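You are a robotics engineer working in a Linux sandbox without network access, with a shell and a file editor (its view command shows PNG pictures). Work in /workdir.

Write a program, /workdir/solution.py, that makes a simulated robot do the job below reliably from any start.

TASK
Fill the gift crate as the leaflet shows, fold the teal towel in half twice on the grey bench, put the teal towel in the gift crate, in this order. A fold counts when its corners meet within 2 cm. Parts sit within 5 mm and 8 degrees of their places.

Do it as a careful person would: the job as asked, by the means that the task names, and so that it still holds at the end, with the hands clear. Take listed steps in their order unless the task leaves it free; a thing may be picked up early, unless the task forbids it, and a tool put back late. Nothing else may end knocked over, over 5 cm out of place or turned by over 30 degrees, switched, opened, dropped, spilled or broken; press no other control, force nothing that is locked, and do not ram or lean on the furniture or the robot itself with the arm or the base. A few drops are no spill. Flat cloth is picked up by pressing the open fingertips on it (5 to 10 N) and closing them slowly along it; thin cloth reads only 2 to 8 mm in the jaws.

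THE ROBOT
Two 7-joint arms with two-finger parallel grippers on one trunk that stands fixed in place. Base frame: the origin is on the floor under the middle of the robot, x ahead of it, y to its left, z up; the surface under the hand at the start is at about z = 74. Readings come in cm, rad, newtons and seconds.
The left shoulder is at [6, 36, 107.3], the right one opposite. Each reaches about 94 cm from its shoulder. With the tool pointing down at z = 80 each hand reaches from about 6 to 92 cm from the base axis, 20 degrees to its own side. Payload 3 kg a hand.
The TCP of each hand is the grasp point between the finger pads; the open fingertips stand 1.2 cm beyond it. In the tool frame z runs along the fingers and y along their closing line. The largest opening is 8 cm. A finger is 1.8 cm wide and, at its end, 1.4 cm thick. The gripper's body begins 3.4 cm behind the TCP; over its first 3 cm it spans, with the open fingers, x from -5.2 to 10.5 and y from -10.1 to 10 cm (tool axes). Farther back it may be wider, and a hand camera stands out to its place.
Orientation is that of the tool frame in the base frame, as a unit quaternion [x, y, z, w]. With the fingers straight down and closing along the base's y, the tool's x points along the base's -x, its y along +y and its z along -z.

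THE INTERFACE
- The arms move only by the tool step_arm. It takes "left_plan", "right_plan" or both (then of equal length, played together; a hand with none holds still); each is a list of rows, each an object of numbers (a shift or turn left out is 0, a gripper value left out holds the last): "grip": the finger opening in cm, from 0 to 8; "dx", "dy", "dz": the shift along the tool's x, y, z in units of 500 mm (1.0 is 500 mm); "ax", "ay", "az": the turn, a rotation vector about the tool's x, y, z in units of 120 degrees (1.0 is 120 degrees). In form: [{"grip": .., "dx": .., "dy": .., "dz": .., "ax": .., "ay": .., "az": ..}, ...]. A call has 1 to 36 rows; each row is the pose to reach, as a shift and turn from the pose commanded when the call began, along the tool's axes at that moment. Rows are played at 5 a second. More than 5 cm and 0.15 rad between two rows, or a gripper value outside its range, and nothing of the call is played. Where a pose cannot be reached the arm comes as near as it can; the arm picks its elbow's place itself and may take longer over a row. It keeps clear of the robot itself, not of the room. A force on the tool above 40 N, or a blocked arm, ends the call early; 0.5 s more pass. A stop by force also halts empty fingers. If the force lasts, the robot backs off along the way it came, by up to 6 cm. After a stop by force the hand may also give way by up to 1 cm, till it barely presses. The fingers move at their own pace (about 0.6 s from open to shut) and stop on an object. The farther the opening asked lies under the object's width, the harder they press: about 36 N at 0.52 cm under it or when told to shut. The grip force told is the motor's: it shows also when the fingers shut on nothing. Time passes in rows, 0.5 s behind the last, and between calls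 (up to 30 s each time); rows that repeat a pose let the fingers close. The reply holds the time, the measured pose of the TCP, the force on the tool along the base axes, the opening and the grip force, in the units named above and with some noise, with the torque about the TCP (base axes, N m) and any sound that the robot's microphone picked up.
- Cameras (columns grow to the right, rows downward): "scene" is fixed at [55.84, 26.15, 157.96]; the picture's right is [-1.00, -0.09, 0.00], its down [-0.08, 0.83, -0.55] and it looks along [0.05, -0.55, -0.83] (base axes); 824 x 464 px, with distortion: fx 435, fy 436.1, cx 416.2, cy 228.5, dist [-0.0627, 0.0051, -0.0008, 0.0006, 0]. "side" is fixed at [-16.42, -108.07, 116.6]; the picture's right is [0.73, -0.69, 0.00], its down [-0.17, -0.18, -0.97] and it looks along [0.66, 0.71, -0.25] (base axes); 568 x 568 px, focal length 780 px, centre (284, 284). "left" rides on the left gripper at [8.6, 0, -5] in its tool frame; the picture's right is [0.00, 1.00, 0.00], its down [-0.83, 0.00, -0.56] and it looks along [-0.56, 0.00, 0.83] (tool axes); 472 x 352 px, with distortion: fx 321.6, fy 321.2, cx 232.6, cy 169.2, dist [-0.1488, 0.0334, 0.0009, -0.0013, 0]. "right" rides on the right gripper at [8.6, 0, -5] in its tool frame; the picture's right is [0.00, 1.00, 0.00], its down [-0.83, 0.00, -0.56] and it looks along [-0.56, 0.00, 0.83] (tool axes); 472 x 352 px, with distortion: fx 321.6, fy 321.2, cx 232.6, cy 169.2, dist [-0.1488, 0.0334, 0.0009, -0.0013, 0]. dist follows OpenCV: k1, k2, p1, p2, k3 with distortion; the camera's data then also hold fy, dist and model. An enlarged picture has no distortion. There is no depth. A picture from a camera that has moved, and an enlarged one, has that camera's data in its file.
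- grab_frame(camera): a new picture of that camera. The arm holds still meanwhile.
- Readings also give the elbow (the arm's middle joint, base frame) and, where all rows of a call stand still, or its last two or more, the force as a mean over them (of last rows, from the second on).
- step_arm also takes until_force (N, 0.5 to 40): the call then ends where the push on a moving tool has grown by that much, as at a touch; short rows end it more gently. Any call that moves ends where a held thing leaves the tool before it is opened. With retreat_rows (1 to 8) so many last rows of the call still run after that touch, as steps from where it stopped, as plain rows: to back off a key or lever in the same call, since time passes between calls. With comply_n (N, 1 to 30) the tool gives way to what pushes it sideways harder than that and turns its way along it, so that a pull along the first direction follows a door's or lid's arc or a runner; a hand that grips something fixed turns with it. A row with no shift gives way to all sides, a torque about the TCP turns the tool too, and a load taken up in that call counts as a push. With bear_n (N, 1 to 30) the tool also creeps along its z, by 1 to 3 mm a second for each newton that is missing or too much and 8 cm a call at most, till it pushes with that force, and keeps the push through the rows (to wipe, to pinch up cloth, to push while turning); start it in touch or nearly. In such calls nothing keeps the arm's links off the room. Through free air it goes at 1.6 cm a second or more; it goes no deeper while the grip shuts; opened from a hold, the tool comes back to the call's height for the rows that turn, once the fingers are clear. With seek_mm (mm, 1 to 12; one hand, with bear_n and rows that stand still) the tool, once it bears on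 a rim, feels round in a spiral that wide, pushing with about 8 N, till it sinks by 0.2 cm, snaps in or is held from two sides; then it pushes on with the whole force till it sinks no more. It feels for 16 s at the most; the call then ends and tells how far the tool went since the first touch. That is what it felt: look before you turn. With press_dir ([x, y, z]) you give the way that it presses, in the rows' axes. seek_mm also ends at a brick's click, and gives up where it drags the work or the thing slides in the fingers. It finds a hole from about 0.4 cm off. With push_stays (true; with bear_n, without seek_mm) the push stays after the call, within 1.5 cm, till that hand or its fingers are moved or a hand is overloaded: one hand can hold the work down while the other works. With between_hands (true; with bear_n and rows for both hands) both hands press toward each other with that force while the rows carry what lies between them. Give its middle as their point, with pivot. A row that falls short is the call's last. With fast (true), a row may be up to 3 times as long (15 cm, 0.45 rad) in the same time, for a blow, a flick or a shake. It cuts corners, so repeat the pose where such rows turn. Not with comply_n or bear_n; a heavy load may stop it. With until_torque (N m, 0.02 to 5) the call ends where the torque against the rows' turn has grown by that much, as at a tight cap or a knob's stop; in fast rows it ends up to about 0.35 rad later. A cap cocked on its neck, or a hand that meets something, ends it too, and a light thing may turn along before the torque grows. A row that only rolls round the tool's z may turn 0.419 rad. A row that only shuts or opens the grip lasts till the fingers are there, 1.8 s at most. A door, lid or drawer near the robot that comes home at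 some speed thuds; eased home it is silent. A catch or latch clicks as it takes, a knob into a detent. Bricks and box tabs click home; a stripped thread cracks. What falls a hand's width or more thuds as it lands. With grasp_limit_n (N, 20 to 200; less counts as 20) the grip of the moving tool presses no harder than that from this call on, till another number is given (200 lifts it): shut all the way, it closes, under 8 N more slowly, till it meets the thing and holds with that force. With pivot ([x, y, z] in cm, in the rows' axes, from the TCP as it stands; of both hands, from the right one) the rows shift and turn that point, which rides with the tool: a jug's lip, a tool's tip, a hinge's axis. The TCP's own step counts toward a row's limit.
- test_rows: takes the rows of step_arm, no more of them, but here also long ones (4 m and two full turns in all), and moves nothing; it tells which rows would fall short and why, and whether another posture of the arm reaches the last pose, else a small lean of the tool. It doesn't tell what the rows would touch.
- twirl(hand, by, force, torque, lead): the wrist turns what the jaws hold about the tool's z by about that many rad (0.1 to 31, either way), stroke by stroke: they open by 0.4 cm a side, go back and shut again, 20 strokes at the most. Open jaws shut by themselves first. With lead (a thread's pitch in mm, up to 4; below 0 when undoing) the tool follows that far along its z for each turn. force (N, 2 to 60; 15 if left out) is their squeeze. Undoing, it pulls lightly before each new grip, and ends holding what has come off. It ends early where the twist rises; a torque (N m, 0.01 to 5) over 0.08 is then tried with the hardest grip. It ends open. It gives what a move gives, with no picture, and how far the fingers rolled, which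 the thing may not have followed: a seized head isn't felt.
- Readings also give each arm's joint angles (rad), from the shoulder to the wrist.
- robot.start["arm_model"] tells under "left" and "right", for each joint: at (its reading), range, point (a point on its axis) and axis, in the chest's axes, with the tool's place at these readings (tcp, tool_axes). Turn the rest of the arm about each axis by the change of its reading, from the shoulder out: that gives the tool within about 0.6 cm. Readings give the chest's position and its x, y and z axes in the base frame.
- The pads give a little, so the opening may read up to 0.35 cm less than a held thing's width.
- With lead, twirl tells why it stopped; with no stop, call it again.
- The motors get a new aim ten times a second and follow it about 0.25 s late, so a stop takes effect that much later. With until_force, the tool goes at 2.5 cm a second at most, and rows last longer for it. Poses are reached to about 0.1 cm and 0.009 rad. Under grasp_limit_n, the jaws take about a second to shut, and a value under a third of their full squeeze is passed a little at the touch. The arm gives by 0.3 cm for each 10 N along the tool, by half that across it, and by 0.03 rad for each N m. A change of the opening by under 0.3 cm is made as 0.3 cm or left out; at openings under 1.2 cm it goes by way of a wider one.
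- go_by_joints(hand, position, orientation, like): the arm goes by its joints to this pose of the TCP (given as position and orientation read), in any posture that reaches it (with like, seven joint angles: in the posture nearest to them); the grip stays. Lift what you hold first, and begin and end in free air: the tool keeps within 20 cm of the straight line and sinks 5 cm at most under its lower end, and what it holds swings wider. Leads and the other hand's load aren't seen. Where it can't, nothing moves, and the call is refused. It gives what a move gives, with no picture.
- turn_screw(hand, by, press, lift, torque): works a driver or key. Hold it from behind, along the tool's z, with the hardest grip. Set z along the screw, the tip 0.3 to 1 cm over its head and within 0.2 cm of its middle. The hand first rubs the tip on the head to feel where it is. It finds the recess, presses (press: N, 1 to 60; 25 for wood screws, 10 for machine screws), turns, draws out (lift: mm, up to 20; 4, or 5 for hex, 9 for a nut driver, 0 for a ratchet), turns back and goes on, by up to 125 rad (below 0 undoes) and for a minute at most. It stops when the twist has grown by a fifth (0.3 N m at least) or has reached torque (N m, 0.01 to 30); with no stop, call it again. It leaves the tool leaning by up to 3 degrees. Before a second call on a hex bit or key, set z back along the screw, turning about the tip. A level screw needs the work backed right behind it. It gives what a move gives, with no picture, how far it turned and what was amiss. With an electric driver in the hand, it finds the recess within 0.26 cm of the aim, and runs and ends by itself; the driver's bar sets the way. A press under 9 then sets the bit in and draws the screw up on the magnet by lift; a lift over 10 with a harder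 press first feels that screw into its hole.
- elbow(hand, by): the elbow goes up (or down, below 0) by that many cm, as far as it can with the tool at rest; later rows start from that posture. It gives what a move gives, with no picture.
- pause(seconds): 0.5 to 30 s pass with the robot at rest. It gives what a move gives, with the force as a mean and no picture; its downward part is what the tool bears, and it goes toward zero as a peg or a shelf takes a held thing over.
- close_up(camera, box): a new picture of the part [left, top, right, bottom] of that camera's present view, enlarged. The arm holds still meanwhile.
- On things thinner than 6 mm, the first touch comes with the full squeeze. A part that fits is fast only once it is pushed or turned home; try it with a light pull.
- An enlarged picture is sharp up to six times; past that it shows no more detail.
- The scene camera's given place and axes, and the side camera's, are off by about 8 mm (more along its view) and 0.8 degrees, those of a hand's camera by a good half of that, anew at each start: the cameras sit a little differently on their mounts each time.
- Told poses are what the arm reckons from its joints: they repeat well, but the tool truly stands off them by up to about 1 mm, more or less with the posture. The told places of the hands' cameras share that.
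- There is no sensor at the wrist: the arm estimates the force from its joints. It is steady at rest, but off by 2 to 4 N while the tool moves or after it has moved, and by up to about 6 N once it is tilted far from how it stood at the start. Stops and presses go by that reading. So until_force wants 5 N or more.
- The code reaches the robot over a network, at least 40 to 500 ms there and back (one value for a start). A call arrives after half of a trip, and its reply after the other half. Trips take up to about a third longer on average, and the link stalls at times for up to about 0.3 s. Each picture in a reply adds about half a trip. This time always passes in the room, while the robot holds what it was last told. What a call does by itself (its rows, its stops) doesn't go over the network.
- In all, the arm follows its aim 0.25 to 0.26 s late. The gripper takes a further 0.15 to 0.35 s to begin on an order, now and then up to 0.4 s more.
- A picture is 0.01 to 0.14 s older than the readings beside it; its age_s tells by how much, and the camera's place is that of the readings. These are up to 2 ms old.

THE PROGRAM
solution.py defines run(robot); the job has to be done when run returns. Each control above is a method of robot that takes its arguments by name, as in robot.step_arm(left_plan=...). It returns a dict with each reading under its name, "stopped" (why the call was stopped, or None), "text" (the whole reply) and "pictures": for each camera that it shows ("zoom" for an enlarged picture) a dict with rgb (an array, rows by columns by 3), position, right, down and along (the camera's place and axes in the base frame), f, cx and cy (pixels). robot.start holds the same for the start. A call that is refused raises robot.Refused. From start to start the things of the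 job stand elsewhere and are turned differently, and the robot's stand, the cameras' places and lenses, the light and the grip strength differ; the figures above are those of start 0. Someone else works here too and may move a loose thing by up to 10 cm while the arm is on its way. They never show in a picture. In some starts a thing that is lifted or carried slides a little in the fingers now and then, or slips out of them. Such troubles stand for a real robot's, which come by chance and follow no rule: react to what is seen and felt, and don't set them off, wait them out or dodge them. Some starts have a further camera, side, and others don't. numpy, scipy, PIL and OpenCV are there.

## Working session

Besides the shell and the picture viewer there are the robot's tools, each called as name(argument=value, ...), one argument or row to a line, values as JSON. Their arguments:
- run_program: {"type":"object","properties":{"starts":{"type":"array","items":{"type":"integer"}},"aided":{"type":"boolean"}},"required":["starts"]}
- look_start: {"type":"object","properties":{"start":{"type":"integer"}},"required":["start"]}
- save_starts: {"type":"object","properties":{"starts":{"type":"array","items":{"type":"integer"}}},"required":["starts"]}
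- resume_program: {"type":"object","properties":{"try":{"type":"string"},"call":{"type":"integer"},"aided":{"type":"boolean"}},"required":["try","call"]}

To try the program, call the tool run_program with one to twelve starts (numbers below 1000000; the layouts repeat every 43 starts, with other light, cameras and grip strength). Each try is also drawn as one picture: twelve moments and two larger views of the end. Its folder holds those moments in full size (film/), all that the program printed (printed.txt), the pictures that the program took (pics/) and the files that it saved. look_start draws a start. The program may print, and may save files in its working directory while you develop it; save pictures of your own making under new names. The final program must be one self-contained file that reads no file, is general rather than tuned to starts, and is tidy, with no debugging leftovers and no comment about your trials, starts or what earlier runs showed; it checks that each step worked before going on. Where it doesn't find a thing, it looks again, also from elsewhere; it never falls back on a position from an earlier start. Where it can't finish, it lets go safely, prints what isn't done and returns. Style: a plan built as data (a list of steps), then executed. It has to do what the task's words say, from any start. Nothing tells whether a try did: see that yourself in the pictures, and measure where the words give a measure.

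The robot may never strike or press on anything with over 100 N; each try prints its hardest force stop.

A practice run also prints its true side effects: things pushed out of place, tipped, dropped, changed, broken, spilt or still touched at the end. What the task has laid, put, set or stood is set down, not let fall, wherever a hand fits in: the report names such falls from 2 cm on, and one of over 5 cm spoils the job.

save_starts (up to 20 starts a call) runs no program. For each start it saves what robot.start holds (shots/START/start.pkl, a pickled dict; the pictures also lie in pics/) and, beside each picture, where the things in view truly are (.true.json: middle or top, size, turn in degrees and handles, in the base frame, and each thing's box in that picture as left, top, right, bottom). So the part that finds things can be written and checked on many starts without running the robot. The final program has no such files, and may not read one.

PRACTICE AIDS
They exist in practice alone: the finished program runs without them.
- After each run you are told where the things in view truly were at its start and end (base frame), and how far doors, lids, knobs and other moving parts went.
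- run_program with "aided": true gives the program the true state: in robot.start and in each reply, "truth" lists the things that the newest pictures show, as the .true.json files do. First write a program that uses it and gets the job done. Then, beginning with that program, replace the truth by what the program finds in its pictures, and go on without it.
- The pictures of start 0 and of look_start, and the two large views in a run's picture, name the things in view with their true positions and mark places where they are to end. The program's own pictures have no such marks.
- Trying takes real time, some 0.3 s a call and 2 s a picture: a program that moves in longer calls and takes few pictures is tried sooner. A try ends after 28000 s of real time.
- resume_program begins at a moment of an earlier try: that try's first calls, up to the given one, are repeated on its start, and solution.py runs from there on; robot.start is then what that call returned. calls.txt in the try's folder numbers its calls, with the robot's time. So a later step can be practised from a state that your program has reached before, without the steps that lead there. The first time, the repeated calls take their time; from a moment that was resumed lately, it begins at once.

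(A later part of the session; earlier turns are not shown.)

```bash
cd /workdir && cat src/f_cloth.py src/g_nip.py
```

```text
# ---------------------------------------------------------------- seeing the towel

SIDE, LAYER = 29.7, 0.5                     # the towel's edge and thickness
OUTLINE_STEP = 0.25


def normal_of(along):
    """The direction to the right of this one: outward on an outline that runs anticlockwise."""
    return np.array([along[1], -along[0]])


def lifted(xy, height):
    return np.array([xy[0], xy[1], BENCH_Z + height])


def is_teal(view, rgb):
    red, blue = np.moveaxis((tint_of(rgb) - view.camera.grey)[..., :2], -1, 0)
    return (red < -0.28) & (blue > -0.12) & (blue < np.minimum(0.3, -0.6 * red))


def largest_contour(mask):
    contours = cv2.findContours(mask.astype(np.uint8), cv2.RETR_EXTERNAL, cv2.CHAIN_APPROX_NONE)[0]
    return max(contours, key=cv2.contourArea)[:, 0] if contours else np.zeros((0, 2))


def is_plain(view, points):
    """Which points are in the picture and not behind the fingers."""
    rays = unit(points.reshape(-1, 3) - view.position)
    return view.holds(view.project(points)) & (view.cast([], rays)[2] < 0).reshape(points.shape[:-1])


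class Outline:
    """The towel seen from above: evenly spaced points that run anticlockwise, and the rectangle round them."""

    def __init__(self, view, pixels, floor, layers):
        shadows = [view.on_level(pixels, BENCH_Z + floor + z) for z in (0.1, layers * LAYER)]
        self.whole = is_plain(view, shadows[0]).all()
        origin, cell = np.median(shadows[0][:, :2], axis=0) - 40, 0.08
        masks = [cv2.fillPoly(np.zeros((1000, 1000), np.uint8),
                              [np.round(np.clip((shadow[:, :2] - origin) / cell, 0, 999)).astype(np.int32)], 1)
                 for shadow in shadows]
        points = (largest_contour(masks[0] & masks[1]) * cell + origin).astype(np.float32)
        self.area = cv2.contourArea(points)
        points = cv2.approxPolyDP(points, 0.1, True)[:, 0]
        points = points[::1 if cv2.contourArea(points, True) > 0 else -1]
        ring = np.vstack([points, points[:1]]).astype(float)
        run = np.r_[0, np.cumsum(np.linalg.norm(np.diff(ring, axis=0), axis=1))]
        self.points = np.column_stack([np.interp(np.arange(0, run[-1], OUTLINE_STEP), run, c) for c in ring.T])
        corners = cv2.boxPoints(cv2.minAreaRect(points))
        self.corners = corners[::1 if cv2.contourArea(corners, True) > 0 else -1].astype(float)
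        self.middle = self.corners.mean(0)
        self.sides = np.sort(np.linalg.norm(self.corners[1:3] - self.corners[:2], axis=1))

    def moved(self, shift):
        twin = copy(self)
        twin.points, twin.corners, twin.middle = self.points + shift, self.corners + shift, self.middle + shift
        return twin

    def is_rectangle(self, short, long):
        """Whether the sides are within these ranges and the towel fills the corners."""
        gap = max(np.linalg.norm(self.points - corner, axis=1).min() for corner in self.corners)
        return short[0] < self.sides[0] < short[1] and long[0] < self.sides[1] < long[1] and gap < 2.2

    def tips(self):
        """The outline's pointed places, with their angles."""
        arm = round(3.5 / OUTLINE_STEP)
        before, after = self.points - np.roll(self.points, arm, 0), np.roll(self.points, -arm, 0) - self.points
        turn = wrap(np.degrees(np.arctan2(*after.T[::-1]) - np.arctan2(*before.T[::-1])))
        peak = turn >= np.max([np.roll(turn, k) for k in range(-arm, arm + 1)], axis=0)
        return [(self.points[k], 180 - turn[k]) for k in np.flatnonzero(peak & (turn > 25))]

    def pin(self, point, out):
        """Where a fingertip is set to take the edge that lies outward from the point."""
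        way = self.points - point
        abreast = np.abs(way @ normal_of(out)) < 0.7
        return point + out * (max(way[abreast] @ out, default=0.0) - FLAP)


def outline_in(view, floor, layers):
    pixels = largest_contour(cv2.morphologyEx(is_teal(view, view.rgb).astype(np.uint8), cv2.MORPH_OPEN, np.ones((3, 3))))
    if len(pixels) < 60 or cv2.contourArea(pixels) < 900:
        return None
    return Outline(view, pixels, floor, layers)


def see_towel(world, layers=1, floor=0.0):
    """Looks for the towel where it was last, then elsewhere, until one picture shows all of it."""
    elsewhere = [apply(world.bench(), (x, y, 0))[:2] for x, y in ((0, 30), (0, 0), (8, 46), (0, -24))]
    for spot in [world.towel_spot] * (world.towel_spot is not None) + elsewhere:
        hand = min(HANDS, key=lambda hand: length(spot - SHOULDER[hand][:2]) - 8 * (hand == "left"))
        world.park(other(hand))
        for distance in (34, 48, 54, 60)[layers < 4:]:
            target = lifted(spot - distance / 20 * heading(azimuth(hand, spot)), 0)
            world.arms.travel(hand, viewpoint(hand, target, distance, 0, -30), 8)
            view = world.look(hand)
            outline = outline_in(view, floor, layers)
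            if outline is None:
                break
            spot = world.towel_spot = outline.middle
            if outline.whole:
                return outline, view
    raise Failed("the towel was not found")


def edge_shift(views, start, end, out, layers, floor):
    """How far outside the line from start to end the towel's edge is seen, or None."""
    steps, shifts = np.arange(-3.0, 3.0, 0.05), []
    for view, point in product(views, np.linspace(start, end, 9)):
        height = 0.1 if out @ (view.position[:2] - point) > 0 else layers * LAYER
        line = lifted(point, floor + height) + np.outer(steps, np.append(out, 0))
        votes = np.where(is_teal(view, view.colours_at(view.project(line)[None])[0]), 1, -1) * is_plain(view, line)
        k = np.cumsum(votes).argmax() + 1
        if votes[max(k - 12, 0):k].sum() >= 10 and votes[k:k + 12].sum() <= -10:
            shifts.append(steps[k] - 0.025)
    return float(np.median(shifts)) if len(shifts) > 2 else None


def seen_corner(views, corners, k, layers, floor=0.0):
    """Where the views show the rectangle's corner with this number, or None."""
    corner = corners[k % 4]
    ways = [unit(corners[(k + step) % 4] - corner) for step in (1, -1)]
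    for _ in range(2):
        shifts = [edge_shift(views, corner + along, corner + 4.5 * along, -inward, layers, floor)
                  for along, inward in (ways, ways[::-1])]
        if None in shifts:
            return None
        corner = corner - shifts[0] * ways[1] - shifts[1] * ways[0]
    return corner


def find_front(world, views):
    """A frame on the bench's front edge, abreast of the crate, whose x points to the back."""
    lines = np.array([world.bench() @ standing((x, 0), 0, turn)
                      for x, turn in product(np.arange(-26, -17.5, 0.3), np.arange(-8, 8.1, 0.8))])
    points = apply_each(lines, np.array([(x, y, 0) for x in (-0.5, 0.5) for y in np.arange(-30, 56, 2.0)]))
    scores = 0.0
    for view in views:
        level = np.log(view.colours_at(view.project(points)) + 8).reshape(len(lines), 2, -1, 3)
        rays = unit(points.reshape(-1, 3) - view.position)
        bare = view.holds(view.project(points)) & (view.cast(world.bodies(), rays)[2] < 0).reshape(len(lines), -1)
        step = np.abs(level[:, 0] - level[:, 1]).mean(-1) * bare.reshape(len(lines), 2, -1).all(1)
        scores = scores + np.clip(step, 0, 0.15).sum(1)
    clear = scores.max() > 2 * np.median(scores) + 1
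    return lines[scores.argmax()] if clear else world.bench() @ pose((-18.5, 0, 0))


# ---------------------------------------------------------------- holding cloth

FLAP = 4.5                                  # so much of the edge stands up between the fingers
SWEEP = FLAP + 1.5                          # the opening before a pinch
PRESS = 9.0
HOVER = 8.0

# How the hand may lean: rolls about the held edge, the most pitch, and the cost of leaning.
Leeway = namedtuple("Leeway", "rolls pitch price")
TAKE, SET = Leeway((0, 6), 30, 1.0), Leeway((-24, 6), 30, 0.6)
SWING, AIR = Leeway((-36, 36), 36, 0.15), Leeway((-54, 54), 48, 0.1)
# A place of the resting fingertip; out is the bearing to the other finger, sense -1 swaps the two.
Stop = namedtuple("Stop", "tip out leeway sense", defaults=[1])
LEANS = np.array(list(product(range(-54, 55, 6), range(-48, 49, 6))))


class Nip(namedtuple("Nip", "tip yaw side roll pitch")):
    """A hand whose one fingertip rests while the other, at side along the tool's y, moves."""

    def pose(self, opening=0.0, roll=0.0, lift=0.0):
        axes = tool_axes(self.yaw, self.pitch, -self.side * (self.roll + roll))
        lift += 0.9 * abs(np.sin(np.radians(self.pitch))) + 1.4 * max(0.0, np.sin(np.radians(self.roll + roll)) * -1)
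        return pose(self.tip + UP * lift - axes @ (0, -self.side * opening / 2, TIP), axes)

    def moved(self, shift):
        return self._replace(tip=self.tip + np.r_[shift, 0.0][:3])

    def scoop(self, layers):
        """The moving finger sweeps along the bench, under the edge, to the resting one."""
        path = []
        for opening in np.linspace(SWEEP, 0, 13):
            roll = min(np.degrees(0.33 * layers / (opening + 1.4)), 4 + 3.5 * layers)
            path.append((self.pose(max(opening, 0.3 * layers), roll), opening))
        return path


@lru_cache(None)
def lean_frames(side):
    return np.array([Nip(np.zeros(3), 0, side, roll, pitch).pose() for roll, pitch in LEANS])


def easiest_nip(relief, hand, stop, camera_side, layers):
    """The cost and the nip that lean least at the stop."""
    side = camera_side * stop.sense
    yaw, (roll, pitch), leeway = stop.out - 90 * side, LEANS.T, stop.leeway
    tools = standing(stop.tip, stop.tip[2], yaw) @ lean_frames(side)
    opened = pose(np.append(heading(stop.out), 0) * SWEEP / 2 * (leeway in (TAKE, SET))) @ tools
    spare = np.minimum(spare_reach(hand, tools), spare_reach(hand, opened))
    if leeway in (TAKE, SET):
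        spare = np.minimum(spare, spare_reach(hand, pose(UP * HOVER) @ opened))
    costs = leeway.price * ((roll / 14) ** 2 + (pitch / 20) ** 2) + np.maximum(2.5 - spare, 0) / 2
    costs += 0.3 * (twist(hand, tools) / WRIST_RANGE) ** 4
    usable = (spare > 0.7) & (roll >= leeway.rolls[0]) & (roll <= leeway.rolls[1]) & (np.abs(pitch) <= leeway.pitch)
    for k in sorted(np.flatnonzero(usable), key=costs.__getitem__)[:12]:
        nip = Nip(stop.tip, yaw, side, roll[k], pitch[k])
        ends = nip.scoop(layers)[::12] if leeway is TAKE else [(nip.pose(gap), gap) for gap in (0.0, FLAP)]
        crowding = sum(relief.crowding(shifted(frame, UP * 0.6)[None], gap)[0] for frame, gap in ends) if relief else 0
        if np.isfinite(crowding):
            return costs[k] + max(crowding - 0.8, 0) / 2, nip
    return np.inf, None


def plan_stroke(relief, hand, stops, layers=1, camera_sides=(1, -1)):
    """The cost and the nips for the stops, with the hand's camera on the better side."""
    strokes = [(np.inf, None)]
    for camera_side in camera_sides:
        cost, nips = 0.0, []
        for stop in stops:
            price, nip = easiest_nip(relief, hand, stop, camera_side, layers)
            if nip is None or (nips and abs(twist(hand, nip.pose()) - twist(hand, nips[-1].pose())) > 170):
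                break
            cost, nips = cost + price, [*nips, nip]
        else:
            strokes.append((cost, nips))
    return min(strokes, key=lambda stroke: stroke[0])


def plan_strokes(relief, stops, layers=1, camera_sides=None):
    """The cost and each hand's nips, for one hand or for two."""
    strokes = {hand: plan_stroke(relief, hand, way, layers, camera_sides[hand] if camera_sides else (1, -1))
               for hand, way in stops.items()}
    return sum(cost for cost, _ in strokes.values()), {hand: nips for hand, (_, nips) in strokes.items()}


def at_stop(strokes, k):
    return {hand: nips[k] for hand, nips in strokes.items()}


def hover(world, nips):
    """Brings the open hands above the nips; returns whether they can go down from there."""
    for hand in HANDS:
        if hand not in nips:
            world.park(hand)
    return (all(world.arms.travel(hand, nips[hand].pose(SWEEP, lift=HOVER), SWEEP) for hand in HANDS if hand in nips)
            and world.arms.can_reach({hand: [nip.pose(SWEEP), nip.pose()] for hand, nip in nips.items()}))


def pinch(arms, nips, layers, clearance=0.3):
    """Presses the fingertips on the cloth and closes them; returns the thinner of the holds."""
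    paths = {hand: nip.scoop(layers) for hand, nip in nips.items()}
    starts = {hand: path[0][0] for hand, path in paths.items()}
    for lift, options in ((clearance + 2, {}), (clearance, dict(shift=0.7))):
        above = {hand: [shifted(start, UP * lift)] for hand, start in starts.items()}
        if arms.play(arms.paths(above, SWEEP, **options), until_force=12):
            break
    arms.play({hand: [path[0]] * round(4 + 3 * clearance) for hand, path in paths.items()}, starts, bear_n=PRESS)
    arms.play({hand: path + path[-1:] * 3 for hand, path in paths.items()}, starts, bear_n=PRESS)
    return min(arms.width(hand) for hand in nips)


def holding(arms, hands):
    return all(arms.width(hand) > 0.12 for hand in hands)


def carry(arms, strokes, shift=2.5):
    """Takes the held cloth through the nips; returns whether it came along."""
    stopped = arms.play(arms.paths({hand: [nip.pose() for nip in nips] for hand, nips in strokes.items()}, shift=shift))
    return not stopped and holding(arms, strokes)


def release(arms, nips, opening=SWEEP):
    """Moves one finger of each hand away so that the edge sinks flat, and lifts the hands."""
    gaps = np.linspace(1.2, opening, 8)
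    arms.play({hand: [(nip.pose(gap), gap) for gap in (*gaps, opening)] for hand, nip in nips.items()})
    arms.play(arms.paths({hand: [nip.pose(opening, lift=HOVER)] for hand, nip in nips.items()}, shift=1.6))


def put_down(world, hands):
    """Lowers whatever the hands still hold over the free bench, and lets go."""
    arms = world.arms
    for hand in hands:
        if not holding(arms, [hand]):
            arms.grip(hand, SWEEP)
            world.park(hand)
    held = [hand for hand in hands if holding(arms, [hand]) and arms.width(hand) < 3]
    if not held:
        return
    way = world.site[:2, 3] - np.mean([arms.pose(hand)[:2, 3] for hand in held], axis=0)
    way = np.append(way, 0) * (min(arms.pose(hand)[2, 3] for hand in held) > BENCH_Z + 6)
    arms.play(arms.paths({hand: [shifted(arms.pose(hand), way)] for hand in held}))
    arms.play(arms.paths({hand: [at_height(arms.pose(hand), min(arms.pose(hand)[2, 3], BENCH_Z + 5))] for hand in held}),
              until_force=12)
    arms.play({hand: [(arms.pose(hand), SWEEP)] for hand in held})
    arms.play(arms.paths({hand: [at_height(arms.pose(hand), SAFE_Z)] for hand in held}))
    world.towel_spot = world.site[:2, 3]
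```

```bash
cd /workdir && cat src/h_towel.py src/z_run.py
```

```text
# ---------------------------------------------------------------- spreading the towel

INSET = 2.2                                 # the hands take an edge this far from its ends
SIGN = {"left": 1, "right": -1}
# Laying out: how far the fingertips have gone along, and their height.
LAY_PATH = ((0.0, 33.0), (0.0, 29.0), (15.0, 12.0), (21.5, 4.5), (25.0, 1.0))


class Spoiled(Exception):
    """The towel does not lie as the step needs it."""


def lay_stops(site, offsets, way, sense=1):
    """Stops that lay the hanging towel on the site: way 1 along its x, -1 against it."""
    out = yaw_of(site) + 180 * (way < 0)
    return {hand: [Stop(apply(site, (way * (run - 14.6), y, z)), out, SET if z < 5 else AIR, sense * way)
                   for run, z in LAY_PATH] for hand, y in offsets.items()}


def prepare_bench(world):
    """Makes both cameras ready and chooses where the towel is to lie."""
    helper = other(world.packer)
    world.park(world.packer)
    world.calibrate(helper)
    views = [see_towel(world)[1], *world.look_around("left", apply(world.bench(), (-16, 30, 0)), 40, (-40, 40))]
    world.front = find_front(world, views)
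    square = np.array([(x, y, 0) for x, y in product((-15, 15), repeat=2)])
    offsets = {hand: sign * (SIDE / 2 - INSET) for hand, sign in SIGN.items()}
    sites = []
    for turn, depth, aside in product((0, -30, 30, -60, 60, -90, 90), (3, 5, 8, 12, 17), (15, 18, 22, 25)):
        corners = square @ about("z", turn).T
        site = world.front @ standing((depth - corners[:, 0].min(), aside - corners[:, 1].min()), 0, turn)
        cost = abs(turn) / 30 + max(8 - depth, 0) / 4 + depth / 40 + abs(aside - 23) / 3
        if cost < min((cost for cost, _ in sites), default=np.inf):
            ways = [lay_stops(site, offsets, way) for way in (-1, 1)]
            taking = {hand: [stops[-1]._replace(leeway=TAKE)] for hand, stops in ways[0].items()}
            costs = [min(plan_strokes(None, stops)[0], 12) for stops in (taking, *ways)]
            sites.append((cost + costs[0] + min(costs[1:]) + 0.3 * max(costs[1:]), site))
    world.site = min(sites, key=lambda option: option[0])[1]


def pairs_of(outline, last_hold):
    """Pairs of the outline's tips: how well worth lifting, whether they seem to span an edge, and the two."""
    pairs = []
    for (a, angle_a), (b, angle_b) in permutations(outline.tips(), 2):
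        span, out = length(b - a), normal_of(unit(b - a))
        bulge, depth = ((outline.points - a) @ out).max(), ((a - outline.points) @ out).max()
        if span < 21 or bulge > depth:
            continue
        square = sum(np.clip(1.3 - abs(angle - 90) / 30, 0, 1) for angle in (angle_a, angle_b))
        edge = square * np.clip(1.5 - bulge / 2, 0, 1) * np.clip(1.3 - abs(span - SIDE) / 5, 0, 1)
        again = last_hold is not None and max(np.linalg.norm(last_hold - tip, axis=1).min() for tip in (a, b)) < 8
        pairs.append((4 * edge * (0.4 if again else 1) + min(span, SIDE) / 4 + (360 - angle_a - angle_b) / 60 - 3 * again,
                      edge > 1.2, a, b))
    return sorted(pairs, key=lambda pair: -pair[0])


def plan_lift(world, relief, outline, last_hold):
    """What the best two-handed lift promises, and its strokes with the way to lay the towel, or None."""
    best, choice = -np.inf, None
    for worth, is_edge, a, b in pairs_of(outline, last_hold)[:8]:
        along = unit(b - a)
        pins = [outline.pin(point, normal_of(along)) for point in (a + INSET * along, b - INSET * along)]
        span = length(pins[1] - pins[0])
        for sense, way in product((1, -1), repeat=2):
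            out, ends = bearing(normal_of(along)), dict(zip(HANDS, pins[::-sense]))
            turn = wrap(yaw_of(world.site) + 180 * (sense < 0) - out)
            gain = worth - abs(turn) / 90 - 1.5 * (way == (1 if is_edge else -1))
            if abs(turn) > 110 or gain <= best:
                continue
            laying = lay_stops(world.site, {hand: sign * span / 2 for hand, sign in SIGN.items()}, way, sense)
            middle = np.mean(pins, axis=0) * 0.6 + outline.middle * 0.4
            stops = {}
            for hand, pin in ends.items():
                arm = about("z", turn / 3)[:2, :2] @ (pin - np.mean(pins, axis=0))
                stops[hand] = [Stop(lifted(pin, 0.6), out, TAKE), Stop(lifted(pin, 5), out, AIR),
                               Stop(lifted(middle + arm, 27), out + turn / 3, AIR), *laying[hand]]
            outside = {hand: (sense * sign,) for hand, sign in SIGN.items()}
            cost, strokes = plan_strokes(relief, stops, 1, outside if span < 23 else None)
            if gain - cost > best and not world.was_missed(strokes):
                best, choice = gain - cost, (strokes, way, sense)
    return best, choice


def stretch(arms, nips):
    """Moves the hands apart until the towel is taut; returns their distance, or None if one lets go."""
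    along, start = unit(nips["left"].tip - nips["right"].tip), length(nips["left"].tip - nips["right"].tip)

    def pull_at(span):
        arms.play({hand: [(nip.moved(along * SIGN[hand] * (span - start) / 2).pose(), None)] * 3
                   for hand, nip in nips.items()})
        return (arms.force("right") - arms.force("left")) @ along / 2

    span = start - 2.4 * (start > 23)
    pull_at(span)
    span += 1.2
    slack, pull = pull_at(span), 0.0
    while pull < 2.5 and span < 35 and holding(arms, HANDS):
        span += 1.2
        pull = pull_at(span) - slack
    return span - pull / 3.5 if holding(arms, HANDS) else None


def lift_and_lay(world, relief, strokes, way, sense):
    """Returns where the fingertips let go, or None."""
    arms, first = world.arms, at_stop(strokes, 0)
    if not hover(world, first):
        world.misses += [nip.pose() for nip in first.values()]
        return None
    span = None
    if pinch(arms, first, 1, 1.2) > 0.12 and carry(arms, {hand: nips[1:4] for hand, nips in strokes.items()}, 3.0):
        span = stretch(arms, at_stop(strokes, 3))
    if span:
        stops = lay_stops(world.site, {hand: sign * span / 2 for hand, sign in SIGN.items()}, way, sense)
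        cost, laying = plan_strokes(relief, stops, 1, {hand: (nip.side,) for hand, nip in first.items()})
        laying = laying if np.isfinite(cost) else {hand: nips[3:] for hand, nips in strokes.items()}
        if carry(arms, laying, 2.0):
            release(arms, at_stop(laying, -1))
            world.towel_spot, world.misses = world.site[:2, 3], []
            return np.array([nips[-1].tip[:2] for nips in laying.values()])
    put_down(world, HANDS)
    return None


def take_alone(world, relief, points, onward):
    """One hand pinches the towel at the first of the points that it can, and goes on by the easiest of the ways."""
    for point in points:
        top = 1.0 if relief.gaps(lifted(point, 0), 2) > -0.1 else CRATE_TOP
        options = []
        for hand, out in product(HANDS, range(0, 360, 45)):
            pin = point - heading(out) * SWEEP / 2
            options += [(*plan_strokes(relief, {hand: [Stop(lifted(pin, top), out, TAKE), *stops]}), hand)
                        for stops in onward(pin, out)]
        cost, strokes, hand = min(options, key=lambda option: option[0])
        if np.isfinite(cost) and hover(world, at_stop(strokes, 0)):
            if pinch(world.arms, at_stop(strokes, 0), 1, 2.0) > 0.12 and carry(world.arms, {hand: strokes[hand][1:]}):
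                release(world.arms, at_stop(strokes, -1))
                world.towel_spot, world.misses = world.site[:2, 3], []
            else:
                put_down(world, [hand])
            return
    raise Failed("the towel cannot be taken where it lies")


def inner_points(outline):
    """The place deepest inside the outline, then places just inside its tips."""
    ring = outline.points.astype(np.float32)
    grid = [outline.middle + step for step in product(range(-9, 10), repeat=2)]
    deepest = max(grid, key=lambda point: cv2.pointPolygonTest(ring, tuple(point), True))
    return [deepest] + [tip + 3 * unit(deepest - tip) for tip, _ in sorted(outline.tips(), key=lambda tip: tip[1])]


def slide(world, relief, outline, shift):
    """Pulls the towel along the bench as it lies."""
    take_alone(world, relief, inner_points(outline),
               lambda pin, out: [[Stop(lifted(place, 2.5), out, SET) for place in (pin, pin + shift)]])


def hang_and_lay(world, relief, outline, attempt):
    """Lifts the towel with one hand until it falls open, and lays it down along the site."""
    def onward(pin, out):
        sense = 1 if abs(wrap(out - yaw_of(world.site))) <= 90 else -1
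        return [[Stop(lifted(pin, 38), out, AIR), *lay_stops(world.site, {"one": 0.0}, way, sense)["one"]]
                for way in (1, -1)]

    points = inner_points(outline)
    take_alone(world, relief, np.roll(points, -attempt, axis=0), onward)


def better_places(world, outline):
    """Shifts that take the towel to the middle of the site, and into its nearest corner."""
    site, towel = (apply(invert(world.front), points)[:, :2] for points in (
        apply(world.site, [(x, y, 0) for x, y in product((-15, 15), repeat=2)]),
        [lifted(point, 0) for point in outline.points]))
    shifts = [world.site[:2, 3] - outline.middle, world.front[:2, :2] @ (site.min(0) - towel.min(0))]
    return [shift for shift in shifts if length(shift) > 4]


def spread_towel(world):
    """Lifts the towel by two places and lays it out, again and again, until it lies flat."""
    last_hold, world.misses = None, []
    for attempt in range(14):
        outline, _ = see_towel(world)
        if outline.is_rectangle(*SHAPES[1][:2]):
            return
        relief = Relief(world, None, 12)
        gain, lift = plan_lift(world, relief, outline, last_hold)
        slides = [(plan_lift(world, relief, outline.moved(shift), None)[0] - 3, shift)
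                  for shift in better_places(world, outline) if last_hold is None or lift is None]
        better, shift = max(slides, key=lambda option: option[0], default=(-np.inf, None))
        if better > gain and on_free_bench(world, [outline.middle]):
            last_hold = slide(world, relief, outline, shift)
        elif lift is None or attempt % 6 == 5:
            last_hold = hang_and_lay(world, relief, outline, attempt)
        else:
            last_hold = lift_and_lay(world, relief, *lift)
    raise Failed("the towel does not come flat")


# ---------------------------------------------------------------- the plan

Step = namedtuple("Step", "goal action arguments", defaults=[()])
SPREAD = Step("spread the towel", spread_towel)
PLAN = [
    Step("find the things", World.survey),
    *(Step(f"put the {name} in its place", pack, (name,)) for name in PARTS),
    Step("check the filled crate", check_packing),
    Step("choose a place for folding", prepare_bench),
    SPREAD,
    Step("fold the towel in half", fold_towel, (1,)),
    Step("fold it in half again", fold_towel, (2,)),
    Step("put the towel in the crate", stow_towel),
    Step("check the towel in the crate", check_towel),
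]
FRESH_STARTS = 4


def run(robot):
    world, number, restarts = World(Arms(robot)), 0, 0
    while number < len(PLAN):
        try:
            PLAN[number].action(world, *PLAN[number].arguments)
            number += 1
        except (Spoiled, Failed, robot.Refused) as trouble:
            if not isinstance(trouble, Spoiled) or restarts == FRESH_STARTS:
                print(f"Stopped: {trouble}. Not done: " + "; ".join(step.goal for step in PLAN[number:]))
                break
            number, restarts = PLAN.index(SPREAD), restarts + 1
    for hand in HANDS:
        world.park(hand)
```

```bash
cd /workdir && cat src/i_fold.py; cat dev/towel.py dev/only.py dev/hook.py
```

```text
# ---------------------------------------------------------------- folding the towel and putting it away

# Folding: the share of the way across, and the height of the fingertips.
FOLD_PATH = ((0.0, 2.8), (0.15, 6.8), (0.5, 11.3), (0.8, 7.8), (0.95, 4.0))
# Lifting the folded towel until it hangs, and laying it down: how far back from where it lies, and how high.
RAISE_PATH = ((1.0, 5.8), (6.0, 12.8), (10.0, 19.0), (10.0, 25.0))
LOWER_PATH = ((9.5, 25.0), (9.5, 13.5), (6.5, 9.2), (2.0, 5.2), (0.0, 2.0))
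# layers: ranges of the short and the long side, and of what the fingers read with all layers between them
SHAPES = {1: ((SIDE - 1.5, SIDE + 2), (SIDE - 1, SIDE + 2.5), (0.12, 1.2)),
          2: ((12.6, 15.6), (SIDE - 1, SIDE + 2), (0.62, 1.9)),
          4: ((12.6, 16.2), (13.2, 17.2), (1.2, 3.0))}
# A hand takes the edge at one corner and lands by another; aside is its place from there along the edge.
Hold = namedtuple("Hold", "corner landing aside")


def see_sheet(world, layers, floor=0.0):
    """The corners of the towel, anticlockwise, if it lies as a neat rectangle of so many layers."""
    outline, view = see_towel(world, layers, floor)
    if not outline.is_rectangle(*SHAPES[layers][:2]):
        raise Spoiled(f"the towel does not lie neatly in {layers} layers")
    seen = [seen_corner([view], outline.corners, k, layers, floor) for k in range(4)]
    return np.array([rough if corner is None else corner for rough, corner in zip(outline.corners, seen)])


def outward(corners, k):
    """The outward direction of the side that begins at this corner."""
    return normal_of(unit(corners[(k + 1) % 4] - corners[k]))


def side_toward(corners, direction):
    return max(range(4), key=lambda k: outward(corners, k) @ direction)


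def fold_stops(corners, k, hold, layers, drag):
    """The stops that take this side to the opposite one, after pulling the towel some way along."""
    out, far = outward(corners, k), outward(corners, (k + 2) % 4)
    pin = corners[hold.corner] - FLAP * out - hold.aside * normal_of(out)
    landing = corners[hold.landing] - FLAP * far + hold.aside * normal_of(far) + drag * out
    start = pin + drag * out
    stops = [Stop(lifted(pin, 0.4 * layers), bearing(out), TAKE), Stop(lifted(pin, 2.0), bearing(out), SET)]
    stops += [Stop(lifted(start + (landing - start) * share, z), bearing(out), SWING) for share, z in FOLD_PATH]
    return stops + [Stop(lifted(landing, 0.6 + 0.9 * layers), bearing(far), SET, -1)]


def on_free_bench(world, points):
    x, y, _ = apply(invert(world.front), [lifted(point, 0) for point in points]).T
    return x.min() > 2.5 and y.min() > 13.5 and y.max() < 62


def fold_options(world, corners, layers):
    """The sides that can be folded over, with the hands' holds."""
    for k in range(4):
        ends = [(k, (k - 1) % 4), ((k + 1) % 4, (k + 2) % 4)]
        along = -normal_of(outward(corners, k))
        if layers == 1:
            holds = [Hold(*ends[0], INSET), Hold(*ends[1], -INSET)]
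            for way in (1, -1):
                if way * along @ world.site[:2, 1] < 0.6:
                    yield k, dict(zip(HANDS, holds[::way]))
        elif abs(along @ world.open_side) > 0.7:
            way = 1 if along @ world.open_side < 0 else -1
            inset = length(corners[ends[0][0]] - corners[ends[1][0]]) / 2 - 1.0
            for hand in HANDS:
                yield k, {hand: Hold(*ends[way < 0], way * inset)}


def plan_fold(world, relief, corners, layers):
    best, choice = np.inf, None
    for (k, holds), drag in product(fold_options(world, corners, layers), (0, 4, 8, 12)):
        out = outward(corners, k)
        folded = corners + drag * out
        for near, far in ((k, k - 1), ((k + 1) % 4, (k + 2) % 4)):
            folded[near] = (folded[near] + folded[far]) / 2
        if drag / 4 >= best or not on_free_bench(world, folded):
            continue
        cost, strokes = plan_strokes(relief, {hand: fold_stops(corners, k, hold, layers, drag)
                                              for hand, hold in holds.items()}, layers)
        cost += drag / 4 + (1 + out @ world.site[:2, 0]) * (layers == 1)
        if layers == 2 and cost < best:
            cost += min(plan_stowing(world, relief, folded, (k + 2) % 4)[0], 20)
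        if cost < best and not world.was_missed(strokes):
            best, choice = cost, (k, holds, drag, strokes)
    if choice is None:
        raise Spoiled("the towel cannot be folded where it lies")
    return choice


def sight_corners(world, hands, corners, numbers, layers):
    """The corners as the hands' cameras show the numbered ones now, or None if one is not there."""
    views = [world.look(hand) for hand in hands]
    seen = [seen_corner(views, corners, k, layers) for k in numbers]
    if any(corner is None for corner in seen):
        return None
    now = corners + np.mean(seen - corners[numbers], axis=0)
    now[numbers] = seen
    return now


def take_edge(world, strokes, corners, numbers, layers, pins):
    """Pinches all layers of the edge; pins tells from the corners where. Returns the corners, or None."""
    arms, nips = world.arms, at_stop(strokes, 0)
    if not hover(world, nips):
        world.misses += [nip.pose() for nip in nips.values()]
        return None
    corners = sight_corners(world, nips, corners, numbers, layers)
    if corners is None:
        return None
    nips = {hand: nip.moved(pins(corners)[hand] - nip.tip[:2]) for hand, nip in nips.items()}
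    if pinch(arms, nips, layers) > SHAPES[layers][2][0]:
        return corners
    arms.play({hand: nip.scoop(layers)[::-1] for hand, nip in nips.items()})
    arms.play(arms.paths({hand: [nip.pose(SWEEP, lift=HOVER)] for hand, nip in nips.items()}))
    return None


def fold_towel(world, layers):
    """Folds the towel, which lies in so many layers, in half."""
    arms, world.misses = world.arms, []
    for _ in range(4):
        corners, relief = see_sheet(world, layers), Relief(world, None, 12)
        k, holds, drag, strokes = plan_fold(world, relief, corners, layers)

        def stops_for(seen, pull):
            return {hand: fold_stops(seen, k, hold, layers, pull) for hand, hold in holds.items()}

        def strokes_for(seen, pull):
            return {hand: [nip._replace(tip=stop.tip) for nip, stop in zip(strokes[hand], stops)]
                    for hand, stops in stops_for(seen, pull).items()}

        corners = take_edge(world, strokes, corners, [hold.corner for hold in holds.values()], layers,
                            lambda seen: {hand: stops[0].tip[:2] for hand, stops in stops_for(seen, 0).items()})
        if corners is None:
            continue
        if carry(arms, {hand: nips[1:-2] for hand, nips in strokes_for(corners, drag).items()}, 2.0):
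            corners = corners + drag * outward(corners, k)
            seen = sight_corners(world, holds, corners, [hold.landing for hold in holds.values()], layers)
            landing = strokes_for(corners if seen is None else seen, 0)
            if carry(arms, {hand: nips[-2:] for hand, nips in landing.items()}, 1.5):
                release(arms, at_stop(landing, -1))
                world.open_side = outward(corners, (k + 2) % 4)
                world.towel_spot = corners.mean(0) + world.open_side * SIDE / 4
                return
        put_down(world, holds)
    raise Spoiled("the towel's edge cannot be taken")


def end_pin(corners, k):
    return (corners[k] + corners[(k + 1) % 4]) / 2 - FLAP * outward(corners, k)


def plan_stowing(world, relief, corners, k):
    """The cheapest stroke that takes the folded towel by this side and lays it in the middle of its bay."""
    out, pin = outward(corners, k), end_pin(corners, k)
    bay = apply(world.crate.pose, (*BAY.mean(0), 0))[:2]
    reach = (pin - corners.mean(0)) @ out
    options = [(np.inf, None)]
    for hand, turn in product(HANDS, (90, 180, 270)):
        way = yaw_of(world.crate.pose) + turn
        stops = [Stop(lifted(pin, 1.5), bearing(out), TAKE)]
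        stops += [Stop(lifted(pin - back * out, z), bearing(out), SWING) for back, z in RAISE_PATH]
        stops += [Stop(lifted(bay + (reach - back) * heading(way), z + CRATE_FLOOR), way, SWING if back else SET)
                  for back, z in LOWER_PATH]
        cost, strokes = plan_strokes(relief, {hand: stops}, 4)
        if np.isfinite(cost) and not world.was_missed(strokes):
            options.append((cost + abs(wrap(way - bearing(out))) / 120, strokes))
    return min(options, key=lambda option: option[0])


def stow_towel(world):
    """Carries the folded towel by its open end into the crate."""
    arms, world.misses = world.arms, []
    for _ in range(4):
        corners = see_sheet(world, 4)
        world.park(other(world.packer))
        world.relocate_crate(world.packer)
        k = side_toward(corners, world.open_side)
        _, strokes = plan_stowing(world, Relief(world, None, 12), corners, k)
        if strokes is None:
            raise Spoiled("the folded towel cannot be taken where it lies")
        (hand, nips), = strokes.items()
        views_of = [k if heading(nips[0].yaw) @ (corners[k] - corners.mean(0)) < 0 else (k + 1) % 4]
        seen = take_edge(world, strokes, corners, views_of, 4, lambda now: {hand: end_pin(now, k)})
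        if seen is None:
            continue
        if not carry(arms, {hand: nips[1:-4]}) or not carry(arms, {hand: nips[-4:]}, 1.5):
            put_down(world, [hand])
            raise Spoiled("the towel slipped on the way")
        release(arms, {hand: nips[-1]}, FLAP)
        world.towel_spot = nips[-1].tip[:2]
        return
    raise Spoiled("the folded towel cannot be taken")


def check_towel(world):
    corners = see_sheet(world, 4, CRATE_FLOOR)
    inside = apply(invert(world.crate.pose), [lifted(corner, 0) for corner in corners])[:, :2]
    if (inside < BAY[0] - 0.5).any() or (inside > BAY[1] + 0.5).any():
        raise Spoiled("the towel does not lie inside the crate")



# ---- towel hooks
def tw():
    t=TRUTH.get('teal towel')
    return (np.array(t['own_corners']),t['lies_open'],t['top_z']) if t else (np.zeros((4,3)),0,0)
def _see(r,w,layers=1,floor=0.):
    o=r[0]; C,op,top=tw(); LOG[-1].update(outline=o.points,layers=layers)
    say('see L%d'%layers,'area %.0f'%o.area,o.sides,'gap %.1f'%max(np.linalg.norm(o.points-c,axis=1).min() for c in o.corners),'open',op,'top',top,'LOG',len(LOG)-1)
_wrap(None,'see_towel',_see)
def _sheet(r,w,layers,floor=0.):
    C,op,top=tw(); D=np.linalg.norm(C[:,None]-C,axis=2)
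    if layers==1: say('sheet err',np.array([C[np.linalg.norm(C[:,:2]-c,axis=1).argmin(),:2]-c for c in r]).ravel(),'z',C[:,2]); return
    u=w.open_side; A=np.c_[u,-normal_of(u)]
    if layers==2:
        S=C[np.argsort(C[:,:2]@A[:,1])]; P=[p[np.argsort(p[:,2])] for p in (S[:2],S[2:])]
        say('RESULT fold1',*[(p[1,:2]-p[0,:2])@A for p in P],'z',*[p[:,2] for p in P]); return
    S=C[np.argsort(C[:,2])]; k=side_toward(r,u)
    if floor: 
        k=min(range(4),key=lambda k:length(r[k]-C[:,:2].mean(0))); e=[unit(r[k]-r[(k+s)%4]) for s in(1,-1)]; e.sort(key=lambda v:-abs(v@CTX['way'])); A=np.c_[e[0],e[1]]
    elif (S[0,:2]-r.mean(0))@A[:,1]<0: A[:,1]*=-1
    say('RESULT',('crate' if floor else 'fold2'),'max %.2f'%D.max(),*((S[1:,:2]-S[0,:2])@A),'z',S[:,2],apply(invert(w.crate.pose),lifted(r.mean(0),0))[:2] if floor else '')
_wrap(None,'see_sheet',_sheet)
_wrap(None,'pinch',lambda r,a,n,l,c=0:say('pinch',[(h,a.width(h),round(float(a.pose(h)[2,3]),2),int(p.roll),int(p.pitch),int(twist(h,p.pose()))) for h,p in n.items()]))
_wrap(None,'stretch',lambda r,a,n:say('stretch %.1f'%length(n['left'].tip-n['right'].tip),r and round(r,1)))
def _pl(r,w,rl,o,l):
    if o.points is LOG[-1].get('outline'):
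        say('lift %.1f'%r[0],r[1] and r[1][1:],[(round(float(p[0]),1),int(p[1]),round(length(p[2]-p[3]),1)) for p in pairs_of(o,l)[:3]])
        if r[1]: LOG[-1].update(pins=[n[0].tip for n in r[1][0].values()])
_wrap(None,'plan_lift',_pl)
_wrap(None,'slide',lambda r,w,rl,o,s:say('  slid',s))
_wrap(None,'plan_fold',lambda r,w,rl,c,l:say('fold',l,'out %.0f'%bearing(outward(c,r[0])),list(r[1]),'drag',r[2],[(int(n[-1].roll),int(n[-1].pitch)) for n in r[3].values()]))
def _sight(r,w,h,c,n,l):
    C=tw()[0]
    say('  unseen corner LOG',len(LOG)) if r is None else say('sight moved',(r-c)[n].ravel(),'err',np.array([C[np.linalg.norm(C-lifted(p,.3),axis=1).argmin(),:2]-p for p in r[n]]).ravel())
_wrap(None,'sight_corners',_sight)
_wrap(None,'put_down',lambda r,w,h:say('  PUT DOWN'))
_wrap(None,'hover',lambda r,w,n:r or say('  no hover'))
_wrap(None,'hang_and_lay',lambda r,*a:say('  hung'))
_wrap(None,'release',lambda r,a,n,o=0:CTX.update(way=heading(list(n.values())[0].yaw+90)))
_wrap(None,'carry',lambda r,a,s,*k:r or say('  carry failed',[a.width(h) for h in s]))
def _prep(w):
    prepare_bench(w); s=invert(w.front)@w.site; say('site',s[:2,3],'%.0f'%yaw_of(s),'front',w.front[:2,3],'%.1f'%yaw_of(w.front),[c.calibrated for c in w.cameras.values()])
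PLAN=[s._replace(action=_prep) if s.action is prepare_bench else s for s in PLAN]
PLAN=[s for s in PLAN if s.action not in (pack,check_packing)]; FRESH_STARTS=1


# ---- dev hook
import pickle,time,traceback
np.set_printoptions(suppress=True,precision=2,linewidth=170)
NAMES={'gift card':'gift card','hand cream jar':'hand cream jar','lotion bottle':'small lotion bottle','body wash bottle':'small body wash bottle','shampoo bottle':'small shampoo bottle','nail brush carton':'nail brush carton','scent roller':'scent roller','lip balm':'lip balm','soap carton':'guest soap carton','gift crate':'gift crate','holder':'toiletries holder'}
TR=[];LOG=[];TRUTH={};CTX={'t':0,'n':0,'tag':[]}
def say(*a): TR.append('%d|%.0f '%(CTX['n'],CTX['t'])+' '.join(str(x) for x in a))
def _wrap(owner,name,after=None,tag=True):
    g=globals(); old=getattr(owner,name) if owner else g[name]
    def new(*a,**k):
        if tag: CTX['tag'].append(name)
        try: r=old(*a,**k)
        finally:
            if tag: CTX['tag'].pop()
        if after: after(r,*a,**k)
        return r
    if owner: setattr(owner,name,new)
    else: g[name]=new
def _call(r,s,control,**k):
    CTX['n']+=1; CTX['t']=r.get('time',CTX['t'])
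    for t in r.get('truth') or []:
        if 'top' not in t: TRUTH[t['name']]=t
    if r.get('stopped') and 'as much' not in r['stopped']: say('  STOP',CTX['tag'][-1:],r['stopped'][:110],*[(r[h+'_position'],r[h+'_elbow'],r[h+'_wrist_force']) for h in HANDS if h+'_plan' in k and 'seek_mm' not in k and 'left the' not in r['stopped']])
    if 'out of reach' in r.get('text',''): say('  SHORT',CTX['tag'][-1:])
    if 'seek_mm' in k: say('  SEEK',(r['stopped'] or '')[:80])
_wrap(Arms,'call',_call,False)
def _look(v,w,h): CTX['w']=w; LOG.append(dict(cam=h,tag='/'.join(CTX['tag']),pic=v.picture,T=dict(TRUTH),tool=v.tool,w=w.arms.width(h),t=CTX['t'],n=CTX['n'],mount=v.camera.mount.copy(),poses={b.name:b.pose.copy() for b in w.bodies()}))
_wrap(World,'look',_look,False)
def err(b):
    t=TRUTH.get(NAMES[b.name])
    return 'err %s tilt %.0f/%.0f'%(b.middle-t['centre'],tilt_of(b.pose),t['tilt']) if t and b.pose is not None else 'tilt %.0f'%tilt_of(b.pose) if b.pose is not None else None
def _plan(mv,w,rl,p,held=None,may=True):
    if mv.hold is not None:
        f=lambda F:'tw%d l%d'%(twist(w.packer,F@mv.hold),np.degrees(np.arccos(min(1,-(F@mv.hold)[2,2]))))
        say(p.name[:9],'c%.1f w%.1f'%(mv.cost,mv.width),mv.hold[:3,3]-UP*p.height,f(mv.start),f(mv.goal),('direct' if mv.direct else 'REST')+' REPLAN'*bool(held),'dz%.1f'%(mv.goal[2,3]-w.seat(p)[2,3]))
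_wrap(None,'plan_move',_plan)
_wrap(World,'locate',lambda r,w,p:say('  LOCATED',p.name[:9],'crate xy',apply(invert(w.crate.pose),p.middle),'axis',p.pose[:3,2]@w.crate.pose[:3,:3],err(p),'packed'*(p.name in w.packed),'LOG',len(LOG)))
_wrap(World,'relocate_crate',lambda r,w,h:say('  RELOCATED crate'))
_wrap(World,'confirm',lambda r,w,p,v:r or say('  unconfirmed',CTX['tag'][-1:],p.name[:9],err(p),'LOG',len(LOG)),False)
_wrap(World,'take_stock',lambda r,w:say('stock',w.packer,'worst',max((length(b.middle[:2]-TRUTH[NAMES[b.name]]['centre'][:2]),b.name) for b in w.bodies()) if TRUTH else ''))
_wrap(None,'measure_hold',lambda r,w,p,h,v:(length((r-h)[:3,3])>.4 or abs(r-h)[:3,:3].max()>.04) and say('  hold changed',(r-h)[:3,3],'%.0f deg'%(abs(r-h)[:3,:3].max()*57),err(p)))
_wrap(None,'bring',lambda r,w,rl,p,mv,h:r or say('  LOST',p.name[:9],w.arms.width(w.packer)))
_wrap(None,'pick_up',lambda r,w,p,mv:r is None and say('  not picked'))
_cr=Arms.can_reach
def can_reach(s,goals):
    r=_cr(s,goals)
    if not r: say('  cannot reach',s.robot.test_rows(**{h+'_plan':s.rows(s.pose(h),p) for h,p in s.paths(goals,shift=40.,turn=1.2).items()})['text'][:260].replace('\n',' '))
    return r
Arms.can_reach=can_reach
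#EXTRA
_run=run
def run(robot):
    for t in robot.start.get('truth') or []:
        if 'top' not in t: TRUTH[t['name']]=t
    try: _run(robot)
    except Exception: say(traceback.format_exc()); print(traceback.format_exc()[-300:])
    finally:
        say('end'); open('trace.txt','w').write('\n'.join(TR)+'\n'); pickle.dump(LOG,open('log.pkl','wb'))
```

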